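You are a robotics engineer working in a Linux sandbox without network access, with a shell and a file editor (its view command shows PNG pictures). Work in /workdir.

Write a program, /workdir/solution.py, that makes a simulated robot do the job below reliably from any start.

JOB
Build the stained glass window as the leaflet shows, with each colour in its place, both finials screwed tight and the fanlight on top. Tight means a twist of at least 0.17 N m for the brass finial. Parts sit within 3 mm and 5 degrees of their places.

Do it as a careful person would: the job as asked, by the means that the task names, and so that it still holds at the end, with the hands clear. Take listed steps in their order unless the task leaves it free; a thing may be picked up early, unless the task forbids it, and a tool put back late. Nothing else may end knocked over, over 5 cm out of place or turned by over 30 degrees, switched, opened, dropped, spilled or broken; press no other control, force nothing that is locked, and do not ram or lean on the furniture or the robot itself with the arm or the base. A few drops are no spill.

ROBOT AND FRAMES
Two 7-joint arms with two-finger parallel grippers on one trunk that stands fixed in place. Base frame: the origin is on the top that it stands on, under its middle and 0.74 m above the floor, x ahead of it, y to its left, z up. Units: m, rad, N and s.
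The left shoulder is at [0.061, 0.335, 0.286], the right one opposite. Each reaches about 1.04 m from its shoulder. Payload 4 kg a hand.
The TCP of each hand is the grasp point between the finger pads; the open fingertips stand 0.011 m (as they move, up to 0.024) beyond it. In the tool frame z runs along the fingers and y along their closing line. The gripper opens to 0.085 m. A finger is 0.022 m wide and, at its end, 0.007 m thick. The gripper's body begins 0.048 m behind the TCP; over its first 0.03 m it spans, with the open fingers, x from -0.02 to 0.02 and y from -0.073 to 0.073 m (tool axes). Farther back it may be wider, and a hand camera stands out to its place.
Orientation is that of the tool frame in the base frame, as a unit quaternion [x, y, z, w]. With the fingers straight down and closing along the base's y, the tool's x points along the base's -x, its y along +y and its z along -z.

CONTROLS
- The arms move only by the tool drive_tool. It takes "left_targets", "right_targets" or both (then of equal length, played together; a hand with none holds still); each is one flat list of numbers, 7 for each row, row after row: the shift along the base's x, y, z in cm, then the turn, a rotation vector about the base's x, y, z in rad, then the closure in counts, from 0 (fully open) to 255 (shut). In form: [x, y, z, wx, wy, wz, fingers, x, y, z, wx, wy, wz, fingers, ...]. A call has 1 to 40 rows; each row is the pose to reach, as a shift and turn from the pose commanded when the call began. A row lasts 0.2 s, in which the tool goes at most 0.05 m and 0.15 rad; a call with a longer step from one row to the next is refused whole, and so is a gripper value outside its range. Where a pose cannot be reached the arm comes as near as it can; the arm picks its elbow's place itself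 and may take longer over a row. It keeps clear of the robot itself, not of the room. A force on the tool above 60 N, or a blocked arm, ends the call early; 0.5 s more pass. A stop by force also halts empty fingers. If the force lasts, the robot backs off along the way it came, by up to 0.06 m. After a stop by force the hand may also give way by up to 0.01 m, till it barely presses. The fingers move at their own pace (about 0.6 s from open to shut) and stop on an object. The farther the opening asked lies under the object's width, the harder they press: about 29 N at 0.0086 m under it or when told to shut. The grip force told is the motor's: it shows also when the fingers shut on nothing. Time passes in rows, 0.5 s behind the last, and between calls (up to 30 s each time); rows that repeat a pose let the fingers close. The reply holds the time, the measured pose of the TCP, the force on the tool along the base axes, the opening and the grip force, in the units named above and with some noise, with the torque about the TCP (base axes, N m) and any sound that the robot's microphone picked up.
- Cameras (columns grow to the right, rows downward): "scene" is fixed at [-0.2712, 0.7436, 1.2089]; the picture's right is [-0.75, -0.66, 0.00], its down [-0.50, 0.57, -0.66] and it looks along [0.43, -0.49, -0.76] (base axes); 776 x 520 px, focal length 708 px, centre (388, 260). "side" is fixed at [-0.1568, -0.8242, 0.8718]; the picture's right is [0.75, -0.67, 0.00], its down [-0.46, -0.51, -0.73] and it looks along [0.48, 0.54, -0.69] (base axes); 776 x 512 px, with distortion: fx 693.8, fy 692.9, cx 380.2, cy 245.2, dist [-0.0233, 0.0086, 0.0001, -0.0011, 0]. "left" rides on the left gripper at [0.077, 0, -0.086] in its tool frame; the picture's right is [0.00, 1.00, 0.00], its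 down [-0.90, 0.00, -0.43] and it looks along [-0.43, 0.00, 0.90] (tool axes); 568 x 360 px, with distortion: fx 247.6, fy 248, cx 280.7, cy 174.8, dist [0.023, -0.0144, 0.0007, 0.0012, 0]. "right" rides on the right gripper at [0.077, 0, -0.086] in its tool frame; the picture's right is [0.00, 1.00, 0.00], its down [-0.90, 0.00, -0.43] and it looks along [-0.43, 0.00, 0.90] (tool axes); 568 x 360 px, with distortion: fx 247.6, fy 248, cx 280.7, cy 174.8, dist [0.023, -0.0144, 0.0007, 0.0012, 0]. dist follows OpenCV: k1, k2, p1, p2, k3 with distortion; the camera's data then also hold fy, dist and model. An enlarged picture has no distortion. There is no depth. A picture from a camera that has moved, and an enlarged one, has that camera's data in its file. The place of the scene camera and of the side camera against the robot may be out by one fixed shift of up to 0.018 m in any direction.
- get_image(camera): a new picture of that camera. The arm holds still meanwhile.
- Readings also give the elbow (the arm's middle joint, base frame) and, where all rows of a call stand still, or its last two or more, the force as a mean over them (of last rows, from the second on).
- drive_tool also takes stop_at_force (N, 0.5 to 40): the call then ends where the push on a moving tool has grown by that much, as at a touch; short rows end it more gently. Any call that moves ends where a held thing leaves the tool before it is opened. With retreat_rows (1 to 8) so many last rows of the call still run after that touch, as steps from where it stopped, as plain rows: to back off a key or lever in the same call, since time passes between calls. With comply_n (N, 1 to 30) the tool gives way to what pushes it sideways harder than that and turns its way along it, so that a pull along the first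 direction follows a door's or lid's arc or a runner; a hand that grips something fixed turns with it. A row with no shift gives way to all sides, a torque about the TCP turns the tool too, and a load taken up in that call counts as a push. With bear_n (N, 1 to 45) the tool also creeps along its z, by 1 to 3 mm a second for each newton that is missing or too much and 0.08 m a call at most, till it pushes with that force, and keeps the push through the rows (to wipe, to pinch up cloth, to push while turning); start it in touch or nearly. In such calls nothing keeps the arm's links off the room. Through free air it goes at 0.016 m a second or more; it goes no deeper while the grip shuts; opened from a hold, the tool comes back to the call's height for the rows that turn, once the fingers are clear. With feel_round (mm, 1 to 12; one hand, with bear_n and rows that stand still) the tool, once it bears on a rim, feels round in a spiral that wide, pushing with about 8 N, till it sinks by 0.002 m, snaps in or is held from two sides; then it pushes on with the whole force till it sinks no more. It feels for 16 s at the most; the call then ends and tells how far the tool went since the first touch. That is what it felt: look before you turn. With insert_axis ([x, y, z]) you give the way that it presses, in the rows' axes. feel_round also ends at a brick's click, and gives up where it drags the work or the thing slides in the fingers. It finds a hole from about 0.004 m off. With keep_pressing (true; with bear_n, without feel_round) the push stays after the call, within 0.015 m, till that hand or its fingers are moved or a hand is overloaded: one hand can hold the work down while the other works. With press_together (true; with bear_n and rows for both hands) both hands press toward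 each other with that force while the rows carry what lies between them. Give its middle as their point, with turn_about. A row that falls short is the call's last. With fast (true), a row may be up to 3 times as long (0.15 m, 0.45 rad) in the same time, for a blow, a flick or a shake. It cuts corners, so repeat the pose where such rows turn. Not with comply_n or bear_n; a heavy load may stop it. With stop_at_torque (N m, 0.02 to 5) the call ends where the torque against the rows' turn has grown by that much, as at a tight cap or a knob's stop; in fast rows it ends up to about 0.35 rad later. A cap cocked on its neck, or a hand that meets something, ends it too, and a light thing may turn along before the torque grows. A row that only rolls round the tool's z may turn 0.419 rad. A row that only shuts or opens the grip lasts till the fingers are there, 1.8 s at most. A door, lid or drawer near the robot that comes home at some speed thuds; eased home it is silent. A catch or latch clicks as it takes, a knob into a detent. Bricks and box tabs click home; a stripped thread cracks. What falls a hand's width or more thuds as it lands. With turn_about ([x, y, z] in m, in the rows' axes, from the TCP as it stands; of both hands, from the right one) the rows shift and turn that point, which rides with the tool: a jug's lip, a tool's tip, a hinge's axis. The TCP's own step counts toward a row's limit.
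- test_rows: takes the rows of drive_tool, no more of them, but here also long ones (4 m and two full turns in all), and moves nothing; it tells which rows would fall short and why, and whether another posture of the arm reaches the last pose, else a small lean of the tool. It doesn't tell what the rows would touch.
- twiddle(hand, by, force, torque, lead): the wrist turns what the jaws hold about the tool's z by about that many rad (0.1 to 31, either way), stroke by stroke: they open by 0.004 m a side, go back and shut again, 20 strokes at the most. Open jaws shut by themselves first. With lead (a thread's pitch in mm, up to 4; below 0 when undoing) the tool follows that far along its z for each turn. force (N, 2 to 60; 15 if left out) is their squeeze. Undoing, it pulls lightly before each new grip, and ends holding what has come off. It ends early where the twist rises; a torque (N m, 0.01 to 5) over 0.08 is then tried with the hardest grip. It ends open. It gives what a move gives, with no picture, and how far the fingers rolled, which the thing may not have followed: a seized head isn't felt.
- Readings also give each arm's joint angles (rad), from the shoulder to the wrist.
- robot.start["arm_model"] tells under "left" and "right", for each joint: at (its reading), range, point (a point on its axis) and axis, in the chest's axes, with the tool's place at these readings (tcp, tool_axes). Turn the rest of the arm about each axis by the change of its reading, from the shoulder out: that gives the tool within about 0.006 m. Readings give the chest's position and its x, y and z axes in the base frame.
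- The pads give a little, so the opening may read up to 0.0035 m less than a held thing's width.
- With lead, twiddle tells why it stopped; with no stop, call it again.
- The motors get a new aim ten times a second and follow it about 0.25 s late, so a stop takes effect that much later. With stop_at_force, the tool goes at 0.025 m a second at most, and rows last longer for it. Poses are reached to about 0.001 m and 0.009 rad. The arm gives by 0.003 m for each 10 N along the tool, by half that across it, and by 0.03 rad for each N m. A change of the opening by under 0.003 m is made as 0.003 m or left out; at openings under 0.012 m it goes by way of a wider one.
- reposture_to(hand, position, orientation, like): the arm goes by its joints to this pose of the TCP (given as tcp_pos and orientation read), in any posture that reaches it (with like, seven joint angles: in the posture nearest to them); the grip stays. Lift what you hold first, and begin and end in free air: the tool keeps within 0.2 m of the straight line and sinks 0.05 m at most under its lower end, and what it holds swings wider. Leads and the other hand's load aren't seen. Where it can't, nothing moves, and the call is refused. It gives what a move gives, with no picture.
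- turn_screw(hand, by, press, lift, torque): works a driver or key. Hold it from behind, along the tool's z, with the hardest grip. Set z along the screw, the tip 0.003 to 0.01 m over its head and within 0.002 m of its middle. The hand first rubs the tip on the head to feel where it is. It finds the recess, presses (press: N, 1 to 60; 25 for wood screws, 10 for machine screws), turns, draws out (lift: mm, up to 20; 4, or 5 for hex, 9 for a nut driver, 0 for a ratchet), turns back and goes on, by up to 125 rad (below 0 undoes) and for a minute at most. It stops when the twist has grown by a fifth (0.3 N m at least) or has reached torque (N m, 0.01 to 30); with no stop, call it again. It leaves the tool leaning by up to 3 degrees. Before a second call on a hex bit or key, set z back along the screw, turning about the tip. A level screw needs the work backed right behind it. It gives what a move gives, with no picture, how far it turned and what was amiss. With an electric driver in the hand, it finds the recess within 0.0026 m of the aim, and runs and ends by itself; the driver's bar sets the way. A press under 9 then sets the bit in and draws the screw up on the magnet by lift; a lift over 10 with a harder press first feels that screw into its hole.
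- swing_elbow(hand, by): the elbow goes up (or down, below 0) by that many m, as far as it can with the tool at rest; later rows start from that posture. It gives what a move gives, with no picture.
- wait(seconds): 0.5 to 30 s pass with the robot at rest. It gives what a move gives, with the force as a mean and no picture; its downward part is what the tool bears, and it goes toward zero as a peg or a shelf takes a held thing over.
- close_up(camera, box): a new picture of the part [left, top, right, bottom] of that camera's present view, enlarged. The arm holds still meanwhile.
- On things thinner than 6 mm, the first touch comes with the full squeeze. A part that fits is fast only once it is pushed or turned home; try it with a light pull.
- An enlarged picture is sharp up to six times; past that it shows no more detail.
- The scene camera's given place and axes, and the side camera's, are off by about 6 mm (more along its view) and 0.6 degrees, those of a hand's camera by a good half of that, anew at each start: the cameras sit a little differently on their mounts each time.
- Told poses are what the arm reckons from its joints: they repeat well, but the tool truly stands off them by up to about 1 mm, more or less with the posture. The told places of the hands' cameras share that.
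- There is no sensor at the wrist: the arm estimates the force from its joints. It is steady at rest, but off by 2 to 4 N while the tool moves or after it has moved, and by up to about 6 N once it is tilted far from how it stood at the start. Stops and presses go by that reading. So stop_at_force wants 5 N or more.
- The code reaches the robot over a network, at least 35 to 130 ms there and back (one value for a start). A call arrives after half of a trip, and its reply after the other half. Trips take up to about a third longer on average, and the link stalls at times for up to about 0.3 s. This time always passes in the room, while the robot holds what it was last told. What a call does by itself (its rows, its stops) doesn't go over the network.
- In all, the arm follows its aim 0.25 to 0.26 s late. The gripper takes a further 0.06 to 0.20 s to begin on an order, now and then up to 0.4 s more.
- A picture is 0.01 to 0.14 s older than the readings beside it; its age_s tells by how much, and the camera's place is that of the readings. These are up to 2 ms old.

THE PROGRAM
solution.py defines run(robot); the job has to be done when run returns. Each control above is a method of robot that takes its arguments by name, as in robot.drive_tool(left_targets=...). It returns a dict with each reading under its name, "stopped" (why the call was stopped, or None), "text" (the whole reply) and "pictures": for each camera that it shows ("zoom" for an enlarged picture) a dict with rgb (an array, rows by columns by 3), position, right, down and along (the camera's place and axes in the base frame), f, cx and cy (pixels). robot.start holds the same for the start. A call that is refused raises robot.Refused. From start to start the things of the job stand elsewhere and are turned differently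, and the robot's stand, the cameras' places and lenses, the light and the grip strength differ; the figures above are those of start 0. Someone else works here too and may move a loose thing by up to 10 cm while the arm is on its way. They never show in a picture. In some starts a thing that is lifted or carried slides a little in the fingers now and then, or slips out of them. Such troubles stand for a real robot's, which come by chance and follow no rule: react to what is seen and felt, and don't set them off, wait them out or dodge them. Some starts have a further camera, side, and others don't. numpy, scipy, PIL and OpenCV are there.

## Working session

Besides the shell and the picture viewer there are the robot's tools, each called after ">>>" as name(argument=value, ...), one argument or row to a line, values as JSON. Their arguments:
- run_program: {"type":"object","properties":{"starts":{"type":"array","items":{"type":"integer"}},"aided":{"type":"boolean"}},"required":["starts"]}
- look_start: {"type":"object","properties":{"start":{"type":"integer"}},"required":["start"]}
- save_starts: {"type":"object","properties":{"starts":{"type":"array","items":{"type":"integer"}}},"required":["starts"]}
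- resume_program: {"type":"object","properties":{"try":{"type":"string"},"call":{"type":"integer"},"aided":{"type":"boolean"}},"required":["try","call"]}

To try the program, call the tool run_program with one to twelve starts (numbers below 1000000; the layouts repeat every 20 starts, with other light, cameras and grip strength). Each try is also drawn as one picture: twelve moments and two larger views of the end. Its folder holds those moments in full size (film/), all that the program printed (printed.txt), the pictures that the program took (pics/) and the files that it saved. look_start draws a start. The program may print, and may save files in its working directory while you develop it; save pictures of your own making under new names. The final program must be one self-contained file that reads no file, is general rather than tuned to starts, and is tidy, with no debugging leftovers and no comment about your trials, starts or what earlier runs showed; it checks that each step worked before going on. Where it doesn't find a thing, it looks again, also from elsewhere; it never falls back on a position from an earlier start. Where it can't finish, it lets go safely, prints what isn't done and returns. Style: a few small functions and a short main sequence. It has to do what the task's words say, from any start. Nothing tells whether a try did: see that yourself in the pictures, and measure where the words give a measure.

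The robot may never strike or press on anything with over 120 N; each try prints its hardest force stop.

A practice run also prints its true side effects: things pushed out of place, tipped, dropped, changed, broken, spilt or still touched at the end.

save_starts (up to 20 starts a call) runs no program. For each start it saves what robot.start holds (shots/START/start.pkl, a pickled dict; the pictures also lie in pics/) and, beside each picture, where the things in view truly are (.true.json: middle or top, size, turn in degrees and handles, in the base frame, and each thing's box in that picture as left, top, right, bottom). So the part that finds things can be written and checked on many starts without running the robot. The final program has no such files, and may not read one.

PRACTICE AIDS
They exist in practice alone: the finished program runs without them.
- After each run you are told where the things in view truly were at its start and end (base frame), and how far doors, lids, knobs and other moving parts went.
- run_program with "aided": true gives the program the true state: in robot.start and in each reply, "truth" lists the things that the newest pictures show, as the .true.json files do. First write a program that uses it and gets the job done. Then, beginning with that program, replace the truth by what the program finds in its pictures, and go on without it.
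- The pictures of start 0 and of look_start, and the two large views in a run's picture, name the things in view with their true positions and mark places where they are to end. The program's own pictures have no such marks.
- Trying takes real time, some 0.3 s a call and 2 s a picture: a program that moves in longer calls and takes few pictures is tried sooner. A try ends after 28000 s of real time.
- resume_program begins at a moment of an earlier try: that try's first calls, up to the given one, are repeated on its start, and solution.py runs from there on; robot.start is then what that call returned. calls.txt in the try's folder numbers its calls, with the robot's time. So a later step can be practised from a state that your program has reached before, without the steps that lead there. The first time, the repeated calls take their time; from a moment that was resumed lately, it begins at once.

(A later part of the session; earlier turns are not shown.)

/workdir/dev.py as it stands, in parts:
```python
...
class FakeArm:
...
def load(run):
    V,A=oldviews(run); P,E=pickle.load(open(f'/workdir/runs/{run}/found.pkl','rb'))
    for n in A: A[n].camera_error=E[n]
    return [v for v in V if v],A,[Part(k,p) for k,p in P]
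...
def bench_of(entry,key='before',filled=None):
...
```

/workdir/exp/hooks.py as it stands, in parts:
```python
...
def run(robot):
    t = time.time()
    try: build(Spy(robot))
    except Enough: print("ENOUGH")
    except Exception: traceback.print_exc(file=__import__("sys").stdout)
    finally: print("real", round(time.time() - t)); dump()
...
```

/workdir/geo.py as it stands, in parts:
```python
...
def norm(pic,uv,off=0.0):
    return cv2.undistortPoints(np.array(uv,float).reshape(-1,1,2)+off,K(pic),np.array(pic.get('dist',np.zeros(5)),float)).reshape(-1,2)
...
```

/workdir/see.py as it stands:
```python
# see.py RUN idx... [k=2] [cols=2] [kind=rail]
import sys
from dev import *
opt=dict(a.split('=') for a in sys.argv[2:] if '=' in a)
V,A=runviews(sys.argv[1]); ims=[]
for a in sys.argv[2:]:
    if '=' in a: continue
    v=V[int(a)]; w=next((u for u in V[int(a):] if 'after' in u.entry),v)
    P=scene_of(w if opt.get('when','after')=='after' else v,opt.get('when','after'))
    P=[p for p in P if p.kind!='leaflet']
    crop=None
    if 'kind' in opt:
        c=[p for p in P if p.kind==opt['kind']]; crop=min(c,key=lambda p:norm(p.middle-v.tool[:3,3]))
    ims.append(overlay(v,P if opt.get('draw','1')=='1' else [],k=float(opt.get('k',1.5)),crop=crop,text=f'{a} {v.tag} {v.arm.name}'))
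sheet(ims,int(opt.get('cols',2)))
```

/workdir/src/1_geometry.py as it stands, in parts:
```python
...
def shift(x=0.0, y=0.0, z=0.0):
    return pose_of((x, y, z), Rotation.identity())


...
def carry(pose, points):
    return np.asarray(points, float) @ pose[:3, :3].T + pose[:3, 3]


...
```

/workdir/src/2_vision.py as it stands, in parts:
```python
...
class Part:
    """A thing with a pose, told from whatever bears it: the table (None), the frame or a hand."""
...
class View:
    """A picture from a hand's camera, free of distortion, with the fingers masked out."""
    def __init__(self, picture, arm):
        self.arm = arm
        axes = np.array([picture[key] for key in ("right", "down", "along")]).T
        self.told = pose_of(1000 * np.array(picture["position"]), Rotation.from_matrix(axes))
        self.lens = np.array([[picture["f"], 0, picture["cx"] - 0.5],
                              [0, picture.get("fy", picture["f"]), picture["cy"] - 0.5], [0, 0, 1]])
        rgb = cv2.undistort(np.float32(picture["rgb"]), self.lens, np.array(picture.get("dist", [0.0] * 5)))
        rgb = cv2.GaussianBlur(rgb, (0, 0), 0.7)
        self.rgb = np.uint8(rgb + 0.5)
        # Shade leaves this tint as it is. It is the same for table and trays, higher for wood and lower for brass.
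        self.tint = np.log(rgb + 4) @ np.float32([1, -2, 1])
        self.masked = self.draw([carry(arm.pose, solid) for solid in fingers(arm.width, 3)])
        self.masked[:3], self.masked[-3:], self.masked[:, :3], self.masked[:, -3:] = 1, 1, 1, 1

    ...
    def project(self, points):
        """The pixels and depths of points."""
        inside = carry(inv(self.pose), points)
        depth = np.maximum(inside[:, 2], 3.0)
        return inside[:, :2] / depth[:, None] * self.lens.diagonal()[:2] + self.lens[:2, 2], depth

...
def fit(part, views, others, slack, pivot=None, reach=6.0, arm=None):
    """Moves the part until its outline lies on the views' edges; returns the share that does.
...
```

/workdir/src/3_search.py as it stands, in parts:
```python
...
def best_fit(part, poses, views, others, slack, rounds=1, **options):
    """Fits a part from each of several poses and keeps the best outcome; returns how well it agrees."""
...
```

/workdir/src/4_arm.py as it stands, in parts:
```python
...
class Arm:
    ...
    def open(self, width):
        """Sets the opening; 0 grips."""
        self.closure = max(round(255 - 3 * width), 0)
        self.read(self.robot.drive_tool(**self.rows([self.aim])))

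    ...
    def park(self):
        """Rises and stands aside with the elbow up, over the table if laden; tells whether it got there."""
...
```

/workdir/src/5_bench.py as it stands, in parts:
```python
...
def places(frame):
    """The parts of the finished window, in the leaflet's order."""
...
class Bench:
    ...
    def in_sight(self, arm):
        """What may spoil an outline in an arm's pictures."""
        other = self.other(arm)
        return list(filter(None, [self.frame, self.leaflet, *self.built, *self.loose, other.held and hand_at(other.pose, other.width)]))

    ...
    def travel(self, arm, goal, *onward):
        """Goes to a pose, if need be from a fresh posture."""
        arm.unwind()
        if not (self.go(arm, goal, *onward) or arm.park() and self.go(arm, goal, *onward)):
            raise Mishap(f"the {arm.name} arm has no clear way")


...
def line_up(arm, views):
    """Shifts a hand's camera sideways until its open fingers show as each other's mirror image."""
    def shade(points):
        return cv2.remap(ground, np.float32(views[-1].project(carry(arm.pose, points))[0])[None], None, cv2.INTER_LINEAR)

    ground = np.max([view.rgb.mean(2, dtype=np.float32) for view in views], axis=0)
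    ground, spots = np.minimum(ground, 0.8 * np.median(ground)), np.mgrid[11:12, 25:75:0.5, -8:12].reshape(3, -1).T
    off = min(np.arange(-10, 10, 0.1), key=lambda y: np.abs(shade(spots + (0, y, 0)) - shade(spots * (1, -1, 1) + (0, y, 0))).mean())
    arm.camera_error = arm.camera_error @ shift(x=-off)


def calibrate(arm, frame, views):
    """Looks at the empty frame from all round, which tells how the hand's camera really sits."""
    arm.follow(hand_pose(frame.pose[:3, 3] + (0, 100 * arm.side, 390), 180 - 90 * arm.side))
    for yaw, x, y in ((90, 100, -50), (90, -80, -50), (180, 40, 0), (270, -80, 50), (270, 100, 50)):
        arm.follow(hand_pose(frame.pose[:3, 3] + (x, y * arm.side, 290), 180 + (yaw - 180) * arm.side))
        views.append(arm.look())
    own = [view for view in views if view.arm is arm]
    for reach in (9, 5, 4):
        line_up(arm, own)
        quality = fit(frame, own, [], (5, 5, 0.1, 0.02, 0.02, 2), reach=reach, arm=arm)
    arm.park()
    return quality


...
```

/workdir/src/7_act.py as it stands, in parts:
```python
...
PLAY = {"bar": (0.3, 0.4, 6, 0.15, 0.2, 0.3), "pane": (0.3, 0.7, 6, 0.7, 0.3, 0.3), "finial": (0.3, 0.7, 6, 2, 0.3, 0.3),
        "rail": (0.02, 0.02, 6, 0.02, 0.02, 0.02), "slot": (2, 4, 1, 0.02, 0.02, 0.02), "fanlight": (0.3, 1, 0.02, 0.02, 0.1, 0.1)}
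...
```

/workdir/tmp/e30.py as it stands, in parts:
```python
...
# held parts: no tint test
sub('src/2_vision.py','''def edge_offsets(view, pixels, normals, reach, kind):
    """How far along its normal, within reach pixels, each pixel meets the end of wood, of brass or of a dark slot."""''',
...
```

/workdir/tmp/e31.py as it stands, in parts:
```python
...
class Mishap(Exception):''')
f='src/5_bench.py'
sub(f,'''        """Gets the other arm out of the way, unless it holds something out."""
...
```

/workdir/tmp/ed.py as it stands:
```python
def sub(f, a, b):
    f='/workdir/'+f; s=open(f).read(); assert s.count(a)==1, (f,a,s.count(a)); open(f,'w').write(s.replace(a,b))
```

```bash
cd /workdir && PYTHONPATH=tmp python3 - <<'E'
from ed import sub
sub('src/2_vision.py','''        self.arm = arm
        axes''','''        self.arm, self.hand = arm, arm.pose
        axes''')
sub('src/5_bench.py','''        return cv2.remap(ground, np.float32(views[-1].project(carry(arm.pose, points))[0])[None], None, cv2.INTER_LINEAR)
''','''        pixels = np.mean([view.project(carry(view.hand, points))[0] for view in views], axis=0, dtype=np.float32)
        return cv2.remap(ground, pixels[None], None, cv2.INTER_LINEAR)
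''')
sub('src/5_bench.py','np.arange(-10, 10, 0.1)','np.arange(-10, 10, 0.2)')
sub('src/5_bench.py','''    own = [view for view in views if view.arm is arm]
''','''    arm.park()
    own = [view for view in views if view.arm is arm]
''')
sub('src/5_bench.py','''arm=arm)
    arm.park()
    return quality''','''arm=arm)
    return quality''')
E
./py tmp/t42.py > tmp/t42.out; cat > tmp/t45.py <<'E'
from dev import *
from multiprocessing import Pool
C=pickle.load(open('/workdir/tmp/cal.pkl','rb'))
def one(run):
    if (run,'left') not in C: return ''
    f=open(run+'/log.pks','rb'); R={}
    arms={n:Arm.__new__(Arm) for n in('left','right')}
    while True:
        try: e=pickle.load(f)
        except Exception: break
        if e['tag']!='lower_in': continue
        a=arms[e['hand']]; a.name=e['hand']; a.pose=e['pose']; a.width=e['width']
        h=[s for s in e['before'] if s[3]==a.name]
        if not h or h[0][0] not in('bar','pane'): continue
        for which,err in (('old',e['error']),('new',C[run,a.name])):
            a.camera_error=err; v=View(e['pic'],a)
            others=[Part(k,p) for k,p,c,b,l in e['before'] if b!=a.name]
            part=Part(h[0][0],h[0][4],a); pads=carry(inv(part.local),(0,0,12))
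            play=list(PLAY[part.kind]); play[0]=3
            q=best_fit(part,[shift(z=-s)@part.pose for s in(0,5,10,15)],[v],others,play,pivot=pads,reach=4)
            R.setdefault((a.name,which),[]).append((carry(part.local,pads)[1],q))
    return run[-11:]+' '+' | '.join('%s %s %5.2f +-%.2f q%.2f'%(k[0][0],k[1],np.median(np.array(v)[:,0]),np.std(np.array(v)[:,0]),np.min(np.array(v)[:,1])) for k,v in sorted(R.items()))
R=[r for r in sorted(glob.glob('/workdir/runs/02[457]_*')) if glob.glob(r+'/log.pks')]
with Pool(2) as p:
    for l in p.map(one,R): print(l)
E
./py tmp/t45.py
```

```text
/024_start2 l new  0.13 +-0.09 q0.87 | l old -0.02 +-0.07 q0.87
024_start29 l new  0.09 +-0.23 q0.82 | l old  0.76 +-0.19 q0.80 | r new -0.03 +-0.15 q0.82 | r old -0.28 +-0.15 q0.79
024_start31 l new  0.00 +-0.13 q0.83 | l old -0.18 +-0.16 q0.83 | r new  0.01 +-0.13 q0.89 | r old -0.25 +-0.12 q0.89
/024_start4 l new  0.42 +-0.21 q0.63 | l old -1.35 +-0.22 q0.59 | r new -0.33 +-0.20 q0.79 | r old -0.31 +-0.20 q0.79
/024_start6 l new  0.14 +-0.18 q0.80 | l old  0.02 +-0.16 q0.80 | r new -0.38 +-0.24 q0.69 | r old -0.65 +-0.24 q0.69
/024_start8 l new  0.15 +-0.17 q0.87 | l old  0.98 +-0.16 q0.88 | r new -0.34 +-0.22 q0.83 | r old -0.38 +-0.23 q0.83
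025_start30 l new -0.03 +-0.20 q0.82 | l old -0.88 +-0.23 q0.82 | r new  0.09 +-0.18 q0.78 | r old  0.02 +-0.18 q0.78
025_start32 l new  0.19 +-0.27 q0.83 | l old -0.51 +-0.20 q0.81 | r new  0.12 +-0.16 q0.79 | r old  0.20 +-0.16 q0.79
025_start34 l new  0.26 +-0.11 q0.86 | l old -0.15 +-0.13 q0.85 | r new -0.49 +-0.29 q0.71 | r old -0.35 +-0.29 q0.71
025_start35 l new  0.05 +-0.10 q0.86 | l old  0.44 +-0.09 q0.85 | r new  0.44 +-0.20 q0.75 | r old -0.26 +-0.20 q0.75
025_start37 l new  0.44 +-0.44 q0.85 | l old  0.34 +-0.43 q0.85 | r new -0.35 +-0.28 q0.74 | r old -0.31 +-0.28 q0.74
025_start38 l new -0.09 +-0.29 q0.82 | l old  0.35 +-0.30 q0.82 | r new -0.51 +-0.15 q0.79 | r old  0.03 +-0.15 q0.79
027_start41 l new  0.02 +-0.11 q0.86 | l old -0.26 +-0.09 q0.85 | r new -0.07 +-0.18 q0.83 | r old -0.15 +-0.18 q0.83
027_start47 l new -0.07 +-0.08 q0.87 | l old -0.06 +-0.08 q0.86 | r new -0.62 +-0.39 q0.36 | r old -0.16 +-0.31 q0.36
027_start51 l new -0.08 +-0.12 q0.83 | l old  0.17 +-0.10 q0.83 | r new  0.30 +-0.24 q0.66 | r old  0.93 +-0.49 q0.46
027_start53 l new  0.13 +-0.15 q0.86 | l old -0.21 +-0.13 q0.87 | r new -0.75 +-0.36 q0.78 | r old -0.17 +-0.36 q0.78
027_start56 l new -0.18 +-0.34 q0.81 | l old  0.28 +-0.30 q0.80 | r new -0.36 +-0.32 q0.64 | r old -2.01 +-0.33 q0.64
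027_start59 l new -0.36 +-0.28 q0.83 | l old -0.94 +-0.31 q0.82 | r new  0.04 +-0.17 q0.80 | r old  0.19 +-0.18 q0.80
```

```bash
cd /workdir && cat > tmp/t46.py <<'E'
from dev import *
from multiprocessing import Pool
C=pickle.load(open('/workdir/tmp/cal.pkl','rb'))
def one(run):
    if (run,'left') not in C: return ''
    f=open(run+'/log.pks','rb'); out=[]; n=-1
    arms={n:FakeArm(n) for n in('left','right')}
    while True:
        try: e=pickle.load(f); n+=1
        except Exception: break
        if e['tag']!='is_filled': continue
        a=arms[e['hand']]; a.pose=e['pose']; a.width=e['width']; a.camera_error=C[run,a.name]
        b=bench_of(e); v=View(e['pic'],a); v.arm=b.arms[a.name=='right']; v.arm.camera_error=a.camera_error
        P=[p for p in places(b.frame) if not any(norm(p.middle-q.middle)<1 for q in b.built)]
        if len(P)+len(b.built)!=19: continue
        place=P[0]
        if place.kind!='bar' and len(b.built)<15 and norm((inv(b.frame.pose)@e['pose'])[1,3]-place.local[1,3])>5: continue
        fit(b.frame,[v],b.in_sight(v.arm),(1.5,.3,.2,.02,.02,.2),reach=4)
        seen=Part(place.kind,place.local,b.frame)
        q=fit(seen,[v],[b.frame,*b.built],(0.5, 0.5, 3, 1, 1, 0.3), reach=4); d=seen.middle-place.middle
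        if norm(d)>1.8 or q<0.55: out.append('%d:%s q%.2f %s'%(n,place.kind,q,d.round(1)))
    return run[-11:]+' '+' | '.join(out)
R=[r for r in sorted(glob.glob('/workdir/runs/02[457]_*')) if glob.glob(r+'/log.pks')]
with Pool(2) as p:
    for l in p.map(one,R): print(l)
E
./py tmp/t46.py; grep -n -B8 "NOT FILLED" runs/027_start47/printed.txt runs/027_start53/printed.txt | grep "pic \|NOT" | cut -c1-150
```

```text
/024_start2 
024_start29 60:pane q0.71 [-0.2  0.  -2. ] | 80:pane q0.71 [-0.1  0.  -2.3] | 90:pane q0.75 [-0.1  0.  -1.9]
024_start31 
/024_start4 102:pane q0.72 [-0.1 -0.  -1.9] | 107:pane q0.72 [-0.1 -0.  -1.9] | 142:pane q0.71 [-0.1 -0.  -1.8]
/024_start6 115:pane q0.71 [-0.2 -0.  -2.3] | 130:pane q0.71 [-0.1 -0.  -2. ] | 140:pane q0.73 [-0.1  0.  -2.1] | 145:pane q0.75 [-0.1 -0.  -2. ]
/024_start8 
025_start30 47:pane q0.71 [-0.2 -0.  -2.3] | 52:pane q0.71 [-0.2 -0.  -2.3] | 62:pane q0.71 [-0.2 -0.  -2.6] | 72:pane q0.69 [-0.1 -0.  -2.3] | 143:fanlight q0.48 [-0.2  0.1  0.8]
025_start32 47:pane q0.72 [-0.2  0.  -2.3] | 57:pane q0.71 [-0.2  0.  -2.6] | 72:pane q0.72 [-0.1  0.  -2.2] | 77:pane q0.72 [-0.2  0.  -2.7] | 82:pane q0.72 [-0.1  0.  -2.3]
025_start34 52:pane q0.71 [-0.2  0.  -2.1] | 72:pane q0.71 [-0.1  0.  -1.8]
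025_start35 62:pane q0.71 [-0.2  0.  -2.5] | 77:pane q0.72 [-0.1  0.  -2. ] | 82:pane q0.72 [-0.1  0.  -2.2] | 124:finial q0.83 [-0.3  0.5  1.7]
025_start37 47:pane q0.67 [-0.2  0.  -2.4] | 65:pane q0.71 [-0.1 -0.  -1.8] | 70:pane q0.72 [-0.1  0.  -2. ] | 75:pane q0.71 [-0.1  0.  -1.9]
025_start38 62:pane q0.71 [-0.2 -0.  -2.2]
027_start41 125:pane q0.71 [-0.1  0.  -2. ] | 237:rail q0.76 [0.1 0.  1.9]
027_start47 47:pane q0.71 [ 0.2  0.  -2.7] | 74:pane q0.72 [ 0.2 -0.  -2.8] | 79:pane q0.72 [ 0.1 -0.  -1.9] | 84:pane q0.72 [ 0.2 -0.  -3.1] | 133:pane q0.72 [ 0.2 -0.  -2.7] | 138:pane q0.72 [ 0.1 -0.  -1.8] | 143:pane q0.72 [ 0.1 -0.  -2.5] | 171:pane q0.76 [ 0.1 -0.  -1.9] | 176:rail q0.23 [-0.   0.   0.8]
027_start51 90:pane q0.72 [-0.1 -0.  -2. ] | 126:pane q0.71 [-0.2 -0.  -2.2] | 136:pane q0.72 [-0.1 -0.  -1.9] | 226:fanlight q0.83 [-0.1  0.6  2.2]
027_start53 47:pane q0.72 [-0.2  0.  -2.4] | 131:pane q0.72 [-0.1 -0.  -2.4] | 151:pane q0.76 [-0.1  0.  -1.8] | 186:fanlight q0.37 [ 0.8 -0.5  3.1]
027_start56 93:pane q0.65 [-0.1 -0.  -2. ] | 129:pane q0.71 [-0.2  0.  -2.7] | 209:pane q0.71 [-0.1  0.  -2.4]
027_start59 82:pane q0.71 [-0.1  0.  -1.9] | 141:pane q0.76 [-0.1  0.  -1.8]
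runs/027_start47/printed.txt-104-#441 t=562    frame q 0.76 moved [0.16 0.22 0.04 0.01] pic 83
runs/027_start47/printed.txt-108-#451 t=575    frame q 0.78 moved [-0.17  0.03 -0.01  0.04] pic 84
runs/027_start47/printed.txt:109:#451 t=575    NOT FILLED q 0.72 
runs/027_start47/printed.txt-240-#991 t=1194    frame q 0.76 moved [-0.75 -0.21 -0.06 -0.03] pic 175
runs/027_start47/printed.txt-244-#1000 t=1203    frame q 0.9 moved [-0.06 -0.    0.   -0.08] pic 176
runs/027_start47/printed.txt:245:#1000 t=1203    NOT FILLED q 0.24 
runs/027_start53/printed.txt-287-#1110 t=1618    frame q 0.9 moved [0.16 0.01 0.   0.01] pic 185
runs/027_start53/printed.txt-293-#1121 t=1631    frame q 0.89 moved [-0.39  0.01  0.    0.01] pic 186
runs/027_start53/printed.txt:294:#1121 t=1631    NOT FILLED q 0.21 
```

```bash
cd /workdir && ./py see.py 027_start47 175 176 cols=2 k=1.5 >/dev/null; cp tmp/a.png tmp/b.png; ./py see.py 027_start53 185 186 cols=2 k=1.5 >/dev/null; python3 -c "
import cv2,numpy as np
cv2.imwrite('/workdir/tmp/a.png',np.vstack([cv2.imread('/workdir/tmp/b.png'),cv2.imread('/workdir/tmp/a.png')]))"; sed -n '236,275p' runs/027_start47/printed.txt | cut -c1-190
```

```text
#963 t=1156 ==== place rail [  0. 180.]
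#979 t=1181 inspected rail q 0.96 moved [-1.6  0.9  2.5] turned 16 16 up [-0.39  0.03  0.92]  pics 172 174
#980 t=1181 pick left rail [349. 349.  24.] build approach [-0.   -0.01 -1.  ] cam [-0.05 -1.    0.01] goal [281.  20. 180.]
#986 t=1189 picked w=24.3 off plan [-0.   -0.22 -3.12]
#991 t=1194    frame q 0.76 moved [-0.75 -0.21 -0.06 -0.03] pic 175
#991 t=1194    held q 0.38 moved [-0.73  0.61 -5.9   0.   -0.    0.  ] 
#994 t=1198     drive_tool stopped in row 2 (left hand): the force on the tool changed by as much []
#994 t=1198    in [0.94 0.09 1.37]
#1000 t=1203    frame q 0.9 moved [-0.06 -0.    0.   -0.08] pic 176
#1000 t=1203    NOT FILLED q 0.24 
the rail does not sit in its place
#1064 t=1270 sits in survey rail True 0.49
#1064 t=1270 survey: frame [280.83  19.23  -0.04] leaflet [ 439.93 -414.93    1.06] 3 loose of 3 pic 194
#1064 t=1270      fanlight [402. 309.  51.] up [ 0.07 -0.    1.  ] 0.93 
#1064 t=1270      finial [225. 261.  18.] up [-0.99  0.11 -0.11] 0.86 
#1064 t=1270      finial [221. 369.  17.] up [ 0.79 -0.61 -0.04] 0.79 
#1064 t=1270 ==== place finial [-125.  194.]
#1077 t=1287 inspected finial q 0.94 moved [ 0.1 -0.4  2.7] turned 1 1 up [ 0.8  -0.61 -0.02]  pics 195 197
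#1078 t=1287     unreachable: left hand would fall short: row 27, 28, 29, 30, 31, 32, 33, 34 (row 27: joint 6, 7 at its end (1 is at the sho
#1079 t=1287     unreachable: left hand would fall short: row 27, 28, 29, 30, 31, 32, 33, 34 (row 27: joint 6, 7 at its end (1 is at the sho
#1080 t=1287     unreachable: left hand would fall short: row 27, 28, 29, 30, 31, 32, 33, 34 (row 27: joint 6, 7 at its end (1 is at the sho
#1081 t=1287 pick left finial [221. 369.  20.] set down approach [-0.57  0.45 -0.69] cam [-0.54  0.42  0.73] goal [411.  79.   0.]
#1086 t=1295     drive_tool stopped in row 1 (left hand): the force on the tool changed by as much []
#1089 t=1298 picked w=24.3 off plan [0.   1.51 0.03]
#1089 t=1298 set down finial [410.87  79.13   0.21   0.     0.    90.  ]
#1095 t=1306     posture swing_elbow left [ 0.2   1.13 -0.5   1.06  0.04  1.71 -0.6 ] [431.9 262.2 470. ] -> [ 0.3   1.08 -0.24  1.06 -0.13  1.72 -0.47] [415.9 226.1 484.9] tcp moved [0.4 0.
#1095 t=1306     swing_elbow  ['left hand out of reach, approached as far as the arm can: row 1']
#1097 t=1310     drive_tool stopped in row 2 (left hand): the force on the tool changed by as much []
#1100 t=1313 ==== place finial [-125.  194.]
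#1112 t=1320 inspected finial q 0.99 moved [0.2 0.4 0.1] turned 1 90 up [-0.02  0.01  1.  ]  pics 198 200
#1113 t=1320 pick left finial [410.  80.  20.] build approach [ 0.   -0.01 -1.  ] cam [ 0.   -1.    0.01] goal [ 281. -106.  194.]
#1119 t=1328 picked w=24.3 off plan [-0.   -0.2  -0.53]
#1123 t=1331    frame q 0.9 moved [-1.13 -0.09 -0.01 -0.05] pic 201
#1123 t=1331    held q 0.82 moved [-0.18  0.63 -1.61  1.28  0.02  0.  ] 
#1125 t=1334     drive_tool stopped in row 1 (left hand): the force on the tool changed by as much []
#1126 t=1335    sounded [  0.01  -0.13 -23.89]
#1128 t=1338     drive_tool stopped in row 1 (left hand): the force on the tool changed by as much []
#1128 t=1338    in [-0.07  0.43  1.3 ]
#1129 t=1373     twiddle the grip shut on nothing ['heard: thud', 'fingers rolled: 6.283', '[0.2815, -0.1055, 0.2464]']
#1129 t=1373    screwed False
```

View /workdir/tmp/a.png

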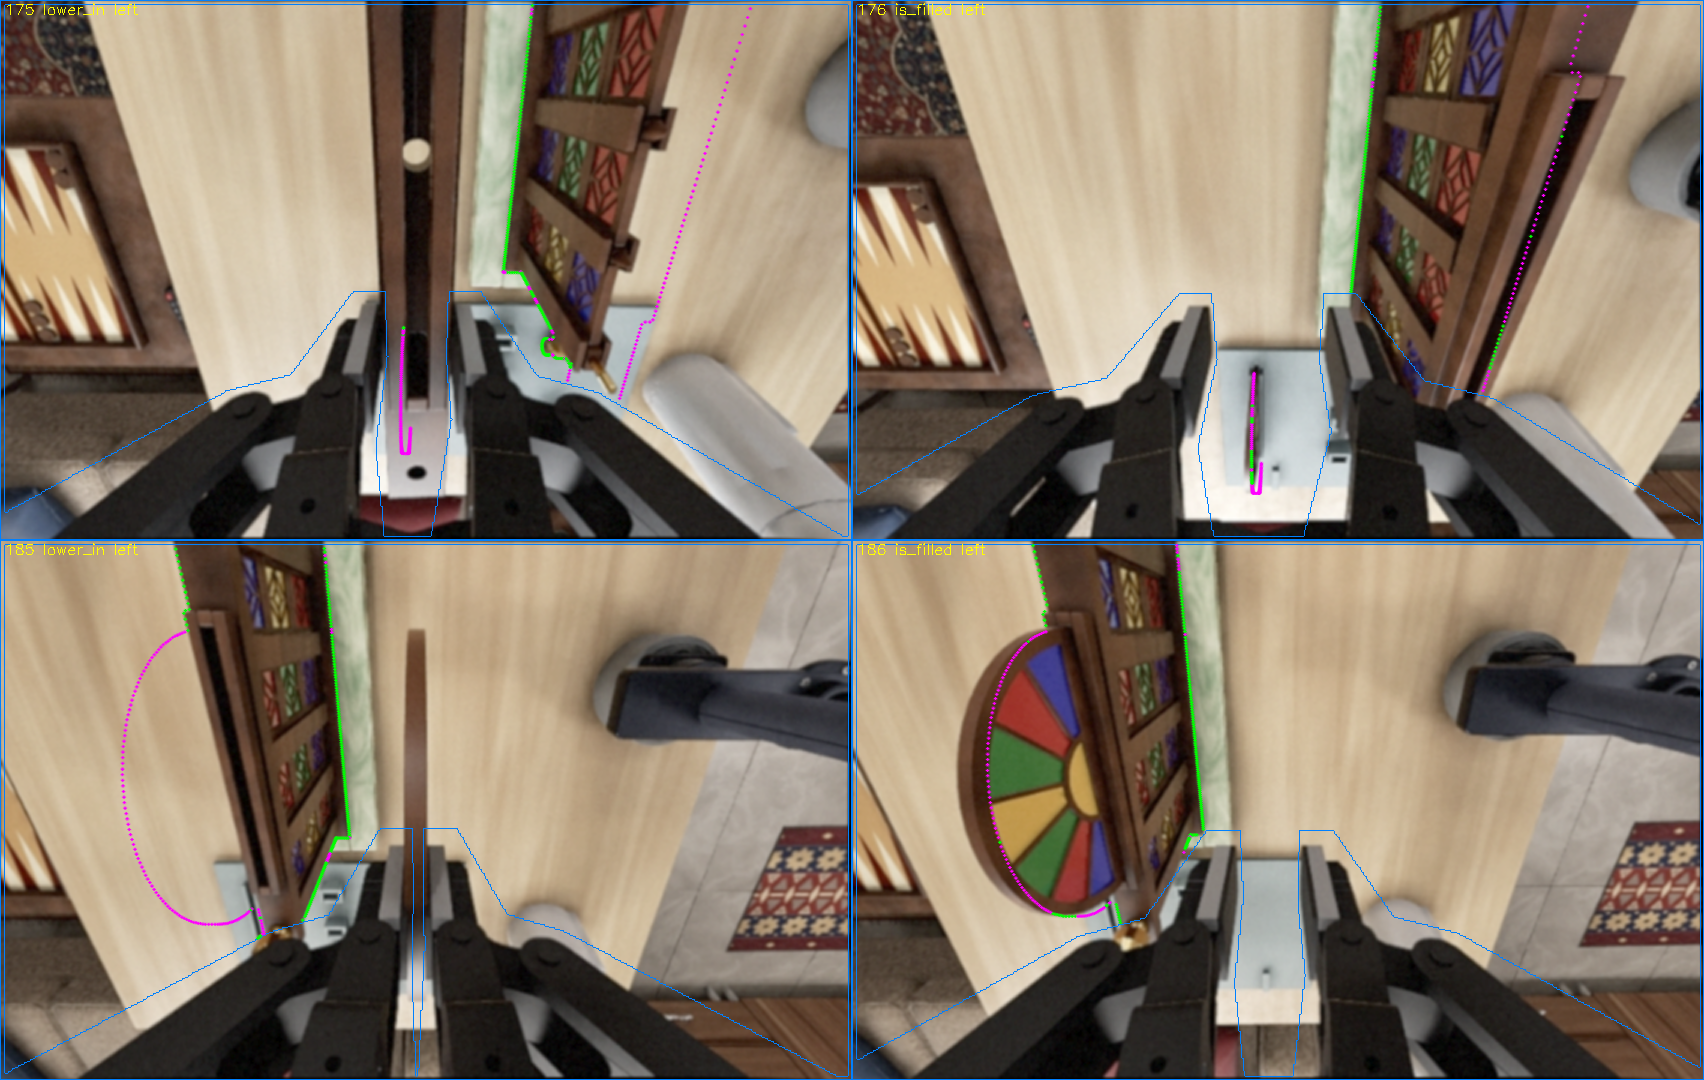

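```bash
cd /workdir && grep -h "sits in survey" runs/02[1-7]*/printed.txt | awk '{print $(NF-2),$(NF-1),$NF}' | sort | awk '$3>0.3' | tr '\n' ';'; echo; grep -v "unreach\|posture\|swing_elbow" runs/027_start41/printed.txt | awk '/place rail/{f=1} f' | grep -v '^$' | head -75 | cut -c1-180
```

```text
pane False 0.39;pane False 0.4;pane False 0.41;pane False 0.43;pane True 0.82;pane True 0.94;rail True 0.49;
#830 t=1033 ==== place rail [  0. 180.]
#847 t=1062 inspected rail q 0.94 moved [ 0.5 -0.7  0.2] turned 3 3 up [ 0.07  1.   -0.03]  pics 146 148
no rail is found within reach
#959 t=1090     drive_tool  ['left hand out of reach, approached as far as the arm can: row 7 (row 7: joint 6 at its end (1 is at the shoulder); short by 0.017 m and 0.0 rad)']
#1021 t=1165 sits in survey rail False 0.08
#1021 t=1165 survey: frame [380.35 -30.19   0.07] leaflet [ 526.12 -462.47    0.1 ] 4 loose of 4 pic 166
#1021 t=1165      fanlight [494. 258.  52.] up [-0.01  0.    1.  ] 0.87 
#1021 t=1165      finial [208. -18.  12.] up [-0.15 -0.99  0.01] 0.75 
#1021 t=1165      finial [244. 330.  17.] up [ 0.98 -0.13  0.16] 0.77 
#1021 t=1165      rail [463. 435.  13.] up [0.07 1.   0.03] 0.94 
#1021 t=1165 ==== place rail [  0. 180.]
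#1036 t=1188 inspected rail q 0.97 moved [ 0.2 -0.8 -0.7] turned 4 4 up [ 0.07  1.   -0.04]  pics 167 169
#1135 t=1213     drive_tool  ['left hand out of reach, approached as far as the arm can: row 7 (row 7: joint 6 at its end (1 is at the shoulder); short by 0.013 m and 0.0 rad)']
no rail is found within reach
#1204 t=1291 sits in survey rail False 0.01
#1204 t=1291 survey: frame [380.4  -30.39  -0.03] leaflet [ 526.12 -462.47    0.1 ] 4 loose of 4 pic 187
#1204 t=1291      fanlight [493. 258.  52.] up [ 0. -0.  1.] 0.95 
#1204 t=1291      finial [208. -17.  13.] up [-0.16 -0.98 -0.09] 0.82 
#1204 t=1291      finial [243. 329.  19.] up [ 1.   -0.09 -0.01] 0.74 
#1204 t=1291      rail [464. 435.  12.] up [0.07 1.   0.02] 0.94 
#1204 t=1291 ==== place rail [  0. 180.]
#1218 t=1315 inspected rail q 0.94 moved [-0.3 -0.6  0.2] turned 2 2 up [ 0.07  1.   -0.01]  pics 188 190
no rail is found within reach
#1392 t=1418 sits in survey rail False 0.16
#1392 t=1418 survey: frame [380.2  -30.48  -0.03] leaflet [ 526.12 -462.47    0.1 ] 4 loose of 4 pic 208
#1392 t=1418      fanlight [493. 258.  52.] up [ 0. -0.  1.] 0.94 
#1392 t=1418      finial [209. -17.  13.] up [-0.17 -0.99  0.02] 0.8 
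#1392 t=1418      finial [244. 329.  20.] up [ 0.99 -0.09 -0.08] 0.77 
#1392 t=1418      rail [464. 435.  13.] up [0.07 1.   0.01] 0.94 
#1392 t=1418 ==== place rail [  0. 180.]
#1406 t=1440 inspected rail q 0.95 moved [-0.4 -0.7 -0.5] turned 1 1 up [ 0.07  1.   -0.01]  pics 209 211
no rail is found within reach
#1488 t=1463     drive_tool  ['left hand out of reach, approached as far as the arm can: row 9 (row 9: joint 6 at its end (1 is at the shoulder); short by 0.005 m and 0.0 rad)']
#1550 t=1541 sits in survey rail False 0.06
#1550 t=1541 survey: frame [380.23 -30.65  -0.07] leaflet [ 526.12 -462.47    0.1 ] 4 loose of 4 pic 229
#1550 t=1541      fanlight [494. 258.  52.] up [ 0. -0.  1.] 0.96 
#1550 t=1541      finial [209. -17.  12.] up [-0.17 -0.99 -0.02] 0.84 
#1550 t=1541      finial [244. 329.  19.] up [ 1.   -0.04 -0.07] 0.81 
#1550 t=1541      rail [464. 435.  12.] up [0.07 1.   0.02] 0.95 
#1550 t=1541 ==== place rail [  0. 180.]
#1565 t=1565 inspected rail q 0.89 moved [ 0.7 -0.5  0.5] turned 1 1 up [ 0.07  1.   -0.  ]  pics 230 232
#1566 t=1565 pick left rail [465. 435.  13.] hand over approach [ 0.01 -0.   -1.  ] cam [-1.    0.07 -0.01] goal [530. -20. 290.]
#1571 t=1573     drive_tool stopped in row 1 (left hand): the force on the tool changed by as much []
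#1574 t=1576 picked w=23.9 off plan [-8.07  0.3  -0.  ]
#1581 t=1587 ==== place rail [  0. 180.]
#1594 t=1599 inspected rail q 0.68 moved [-0.3  2.2 -3.5] turned 8 173 up [-0.04 -0.61  0.79]  pics 233 235
#1595 t=1599 pick right rail [530. -32. 290.] build approach [ 0.04  0.61 -0.79] cam [ 1.   -0.03  0.04] goal [380. -31. 181.]
#1605 t=1616 picked w=25.2 off plan [-0.   -0.4   0.46]
#1609 t=1621    frame q 0.73 moved [ 0.05  0.66 -0.01  0.11] pic 236
#1609 t=1621    held q 0.45 moved [-0.62 -0.66 -6.13  0.   -0.    0.  ] 
#1612 t=1626     drive_tool stopped in row 2 (right hand): the force on the tool changed by as muc []
#1615 t=1629     drive_tool stopped in row 2 (right hand): the force on the tool changed by as muc []
#1618 t=1633     drive_tool stopped in row 2 (right hand): the force on the tool changed by as muc []
#1618 t=1633    in [-0.21 -1.29  1.29]
#1624 t=1637    frame q 0.82 moved [-0.32 -0.   -0.    0.01] pic 237
#1624 t=1637    filled q 0.76 
#1624 t=1637 ==== place finial [-125.  194.]
#1642 t=1663 inspected finial q 0.93 moved [-0.5  0.9  1.8] turned 8 3 up [ 0.99 -0.1   0.05]  pics 238 240
#1646 t=1663 pick left finial [243. 330.  20.] set down approach [-0.66  0.09 -0.75] cam [ 0.74 -0.1  -0.66] goal [510.  30.   1.]
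#1651 t=1673     drive_tool stopped in row 1 (left hand): the force on the tool changed by as much []
#1654 t=1676 picked w=24.8 off plan [ 0.    2.02 -0.28]
#1654 t=1676 set down finial [509.91  30.12   0.64   0.     0.   180.  ]
#1656 t=1678     drive_tool stopped in row 4 (left hand): the held thing left the tool; the comman []
the finial slipped out of the fingers
#1660 t=1683     drive_tool  ['left hand out of reach, approached as far as the arm can: row 5 (row 5: joint 6 at its end (1 is at the shoulder); short by 0.003 m and 0.0 rad)']
#1720 t=1745 survey: frame [380.33 -30.54  -0.  ] leaflet [ 526.12 -462.47    0.1 ] 3 loose of 3 pic 258
#1720 t=1745      fanlight [494. 258.  51.] up [ 0. -0.  1.] 0.95 
#1720 t=1745      finial [208. -18.  13.] up [-0.17 -0.98 -0.08] 0.84 
#1720 t=1745      finial [233. 336.  19.] up [ 0.98 -0.15 -0.14] 0.76 
#1720 t=1745 ==== place finial [-125.  194.]
#1734 t=1774 inspected finial q 0.94 moved [0.5 0.6 1.8] turned 10 1 up [ 0.98 -0.18  0.04]  pics 259 261
#1738 t=1774 pick left finial [233. 336.  21.] set down approach [-0.66  0.14 -0.74] cam [ 0.72 -0.15 -0.68] goal [510.  29.   1.]
#1743 t=1784     drive_tool stopped in row 1 (left hand): the force on the tool changed by as much []
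#1746 t=1787 picked w=24.8 off plan [0.   1.1  0.01]
#1746 t=1787 set down finial [510.33  29.45   0.67   0.     0.   180.  ]
```

```bash
cd /workdir && awk '/place rail/{f=1} f' runs/027_start41/printed.txt | head -40 | cut -c1-200 | awk 'NR<14 || NR%5==0'; grep -v "unreach\|posture\|swing_elbow" runs/027_start41/printed.txt | awk '/#1746/{f=1} f' | grep -v '^$' | head -90 | cut -c1-170 | grep -v "fanlight \[\|changed by"
```

```text
#830 t=1033 ==== place rail [  0. 180.]
#847 t=1062 inspected rail q 0.94 moved [ 0.5 -0.7  0.2] turned 3 3 up [ 0.07  1.   -0.03]  pics 146 148
#848 t=1062     unreachable: left hand would fall short: row 28, 29, 30, 31 (row 28: joint 6, 7 at its end (1 is at the shoulder); short by
#849 t=1062     unreachable: left hand would fall short: row 13, 14, 15, 16, 17, 18, 19, 20, 21, 22, 23, 24, 25, 26, 27, 28 (row 13: joint 
#850 t=1062     unreachable: left hand would fall short: row 29 (row 29: joint 6, 7 at its end (1 is at the shoulder); short by 0.017 m and
#851 t=1062     unreachable: left hand would fall short: row 13, 14, 15, 16, 17, 18, 19, 20, 21, 22, 23, 24, 25, 26, 27, 28 (row 13: joint 
#852 t=1062     unreachable: left hand would fall short: row 13, 14, 15, 16, 17, 18, 19, 20, 21, 22, 23, 24, 25, 26, 27, 28 (row 13: joint 
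#853 t=1062     unreachable: left hand would fall short: row 29 (row 29: joint 6, 7 at its end (1 is at the shoulder); short by 0.017 m and
#854 t=1062     unreachable: left hand would fall short: row 13, 14, 15, 16, 17, 18, 19, 20, 21, 22, 23, 24, 25, 26, 27, 28 (row 13: joint 
#855 t=1062     unreachable: left hand would fall short: row 28, 29, 30, 31 (row 28: joint 6, 7 at its end (1 is at the shoulder); short by
#856 t=1062     unreachable: left hand would fall short: row 30 (row 30: joint 6, 7 at its end (1 is at the shoulder); short by 0.015 m and
#857 t=1062     unreachable: left hand would fall short: row 13, 14, 15, 16, 17, 18, 19, 20, 21, 22, 23, 24, 25, 26, 27, 28, 29, 30 (row 13
#858 t=1062     unreachable: left hand would fall short: row 31 (row 31: joint 6 at its end (1 is at the shoulder); short by 0.018 m and 3.
#860 t=1062     unreachable: left hand would fall short: row 30 (row 30: joint 6, 7 at its end (1 is at the shoulder); short by 0.017 m and
#865 t=1062     unreachable: left hand would fall short: row 13, 14, 15, 16, 17, 18, 19, 20, 21, 22, 23, 24, 25, 26, 27, 28, 29, 30, 31 (ro
#870 t=1062     unreachable: left hand would fall short: row 13, 14, 15, 16, 17, 18, 19, 20, 21, 22, 23, 24, 25, 26, 27, 28, 29, 30 (row 13
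#875 t=1062     unreachable: left hand would fall short: row 30 (row 30: joint 6 at its end (1 is at the shoulder); short by 0.02 m and 3.7
#880 t=1062     unreachable: left hand would fall short: row 36 (row 36: joint 6, 7 at its end (1 is at the shoulder); short by 0.013 m and
#885 t=1062     unreachable: left hand would fall short: row 13, 14, 15, 16, 17, 18, 19, 20, 21, 22, 23, 24, 25, 26, 27, 28, 29, 30 (row 13
#1746 t=1787 picked w=24.8 off plan [0.   1.1  0.01]
#1746 t=1787 set down finial [510.33  29.45   0.67   0.     0.   180.  ]
#1757 t=1806 ==== place finial [-125.  194.]
#1768 t=1812 inspected finial q 0.91 moved [ 0.1 -0.3  0.6] turned 1 175 up [ 0.   -0.02  1.  ]  pics 262 264
#1769 t=1812 pick left finial [510.  28.  20.] build approach [-0.    0.02 -1.  ] cam [ 0.08 -1.   -0.02] goal [ 380. -156.  195.]
#1775 t=1820 picked w=24.5 off plan [0.   0.16 0.52]
#1780 t=1826    frame q 0.84 moved [ 0.04 -0.16 -0.01  0.02] pic 265
#1780 t=1826    held q 0.78 moved [ 0.   -0.08 -3.45 -0.09 -0.02 -0.  ] 
#1783 t=1830    sounded [ -0.02   0.04 -12.17]
#1785 t=1833    in [-0.53 -0.06 -6.3 ]
#1786 t=1893     twiddle  ['fingers rolled: 15.01', '[0.3803, -0.1555, 0.2298]']
#1787 t=1963     twiddle  ['fingers rolled: 15.882', '[0.3797, -0.1548, 0.2264]']
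#1788 t=2011     twiddle the twist at the wrist rose to the torque asked for ['fingers rolled: 6.51', '[0.3803, -0.1556, 0.2259]']
#1789 t=2022     twiddle the twist at the wrist rose to the torque asked for ['fingers rolled: 0.035', '[0.3805, -0.1551, 0.2258]']
#1789 t=2022    screwed True
#1795 t=2026    frame q 0.93 moved [ 0.19 -0.03  0.   -0.08] pic 266
#1795 t=2026    filled q 0.77 
#1795 t=2026 ==== place finial [125. 194.]
#1811 t=2048 inspected finial q 1.02 moved [ 0.2  0.3 -0.1] turned 2 1 up [-0.15 -0.99 -0.06]  pics 267 269
#1812 t=2048 pick right finial [208. -17.  12.] set down approach [ 0.01  0.06 -1.  ] cam [0.12 0.99 0.07] goal [510. -91.  13.]
#1820 t=2059 picked w=25.2 off plan [0.   1.32 0.83]
#1820 t=2059 set down finial [ 510.49  -90.88   12.65   -0.   -127.28  127.28]
#1831 t=2075 ==== place finial [125. 194.]
#1846 t=2089 inspected finial q 0.46 moved [1.  1.4 2.7] turned 96 85 up [0.97 0.09 0.22]  pics 270 272
#1859 t=2101 inspected finial q 0.46 moved [ 0.5  4.8 -3.2] turned 23 19 up [ 0.97 -0.23  0.01]  pics 270 275
#1996 t=2161 inspected finial q 0.45 moved [ 0.1 -0.1  0.5] turned 5 180 up [ 0.97 -0.23  0.09]  pics 270 278
the finial is not where it was
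#2064 t=2236 survey: frame [380.43 -30.57   0.03] leaflet [ 526.12 -462.47    0.1 ] 2 loose of 2 pic 296
#2064 t=2236      finial [ 502. -112.   13.] up [ 0.  -1.  -0.1] 0.9 
#2064 t=2236 ==== place finial [125. 194.]
#2077 t=2259 inspected finial q 0.96 moved [-0.8 -1.   0.6] turned 14 2 up [-0.03 -0.99  0.14]  pics 297 299
#2088 t=2268 inspected finial q 0.98 moved [-0.  -0.  -0.2] turned 3 0 up [-0.03 -0.99  0.1 ]  pics 297 302
#2089 t=2268 pick right finial [ 501. -113.   13.] set down approach [ 0.05  0.62 -0.78] cam [0.06 0.78 0.62] goal [510.  -0.   1.]
#2097 t=2280 picked w=24.8 off plan [0.   1.66 0.06]
#2097 t=2280 set down finial [510.41  -0.5    0.73   0.     0.     0.  ]
#2099 t=2282     drive_tool stopped in row 3 (right hand): the held thing left the tool; the comma []
the finial slipped out of the fingers
#2163 t=2356 survey: frame [380.25 -30.69  -0.03] leaflet [ 526.12 -462.47    0.1 ] 2 loose of 2 pic 320
#2163 t=2356      finial [ 504. -112.   13.] up [-0.1  -0.99 -0.14] 0.85 
#2163 t=2356 ==== place finial [125. 194.]
#2178 t=2383 inspected finial q 0.94 moved [-1.1 -0.4  0.4] turned 15 2 up [-0.14 -0.98  0.12]  pics 321 323
#2189 t=2389 inspected finial q 0.97 moved [ 0.3 -0.  -0.1] turned 1 177 up [-0.13 -0.99  0.11]  pics 321 326
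#2190 t=2389 pick right finial [ 503. -112.   13.] set down approach [ 0.12  0.6  -0.79] cam [0.16 0.77 0.61] goal [510.  -1.   1.]
#2198 t=2400 picked w=25.2 off plan [ 0.    1.68 -0.31]
#2198 t=2400 set down finial [510.27  -0.75   0.73   0.     0.     0.  ]
#2208 t=2417 ==== place finial [125. 194.]
#2220 t=2424 inspected finial q 0.97 moved [ 1.4 -2.8 -1.7] turned 1 0 up [-0.   -0.01  1.  ]  pics 327 329
#2221 t=2424 pick right finial [511.  -3.  20.] build approach [-0.    0.01 -1.  ] cam [ 0.5  -0.87 -0.01] goal [380.  94. 195.]
#2227 t=2433 picked w=24.8 off plan [-0.   -0.04  0.07]
#2232 t=2438    frame q 0.87 moved [-0.76  0.22  0.02  0.07] pic 330
#2232 t=2438    held q 0.7 moved [ 0.08  0.68  0.25  1.54 -0.07  0.  ] 
#2235 t=2443    sounded [ 0.   -0.   -1.09]
#2237 t=2445    in [0.56 0.4  5.2 ]
#2238 t=2506     twiddle  ['fingers rolled: 13.439', '[0.38, 0.0951, 0.2269]']
#2239 t=2577     twiddle  ['fingers rolled: 15.708', '[0.3805, 0.0952, 0.2252]']
#2240 t=2628     twiddle the twist at the wrist rose to the torque asked for ['fingers rolled: 8.308', '[0.38, 0.0955, 0.2241]']
#2241 t=2639     twiddle the twist at the wrist rose to the torque asked for ['fingers rolled: 0.017', '[0.3798, 0.0956, 0.2239]']
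#2241 t=2639    screwed True
#2248 t=2645    frame q 0.88 moved [ 1.12 -0.1  -0.01 -0.08] pic 331
#2248 t=2645    filled q 0.8 
#2263 t=2670 inspected fanlight q 0.94 moved [ 0.3 -0.2  0.4] turned 0 0 up [-0.  0.  1.]  pics 332 334
#2270 t=2678 picked w=5.9 off plan [ 0.    0.88 -0.14]
#2277 t=2686    frame q 0.91 moved [ 0.04  0.    0.   -0.02] pic 335
#2277 t=2686    held q 0.94 moved [-0.31  0.43 -0.    0.    0.05 -0.05] 
#2280 t=2692    sounded [ 0.   -0.   -0.78]
#2282 t=2695    in [ 1.25  1.   -0.4 ]
#2288 t=2699    frame q 0.89 moved [-0.07  0.    0.    0.  ] pic 336
#2288 t=2699    filled q 0.84 
The window is built.
real 3391
peak MB 277 cpu 357
```

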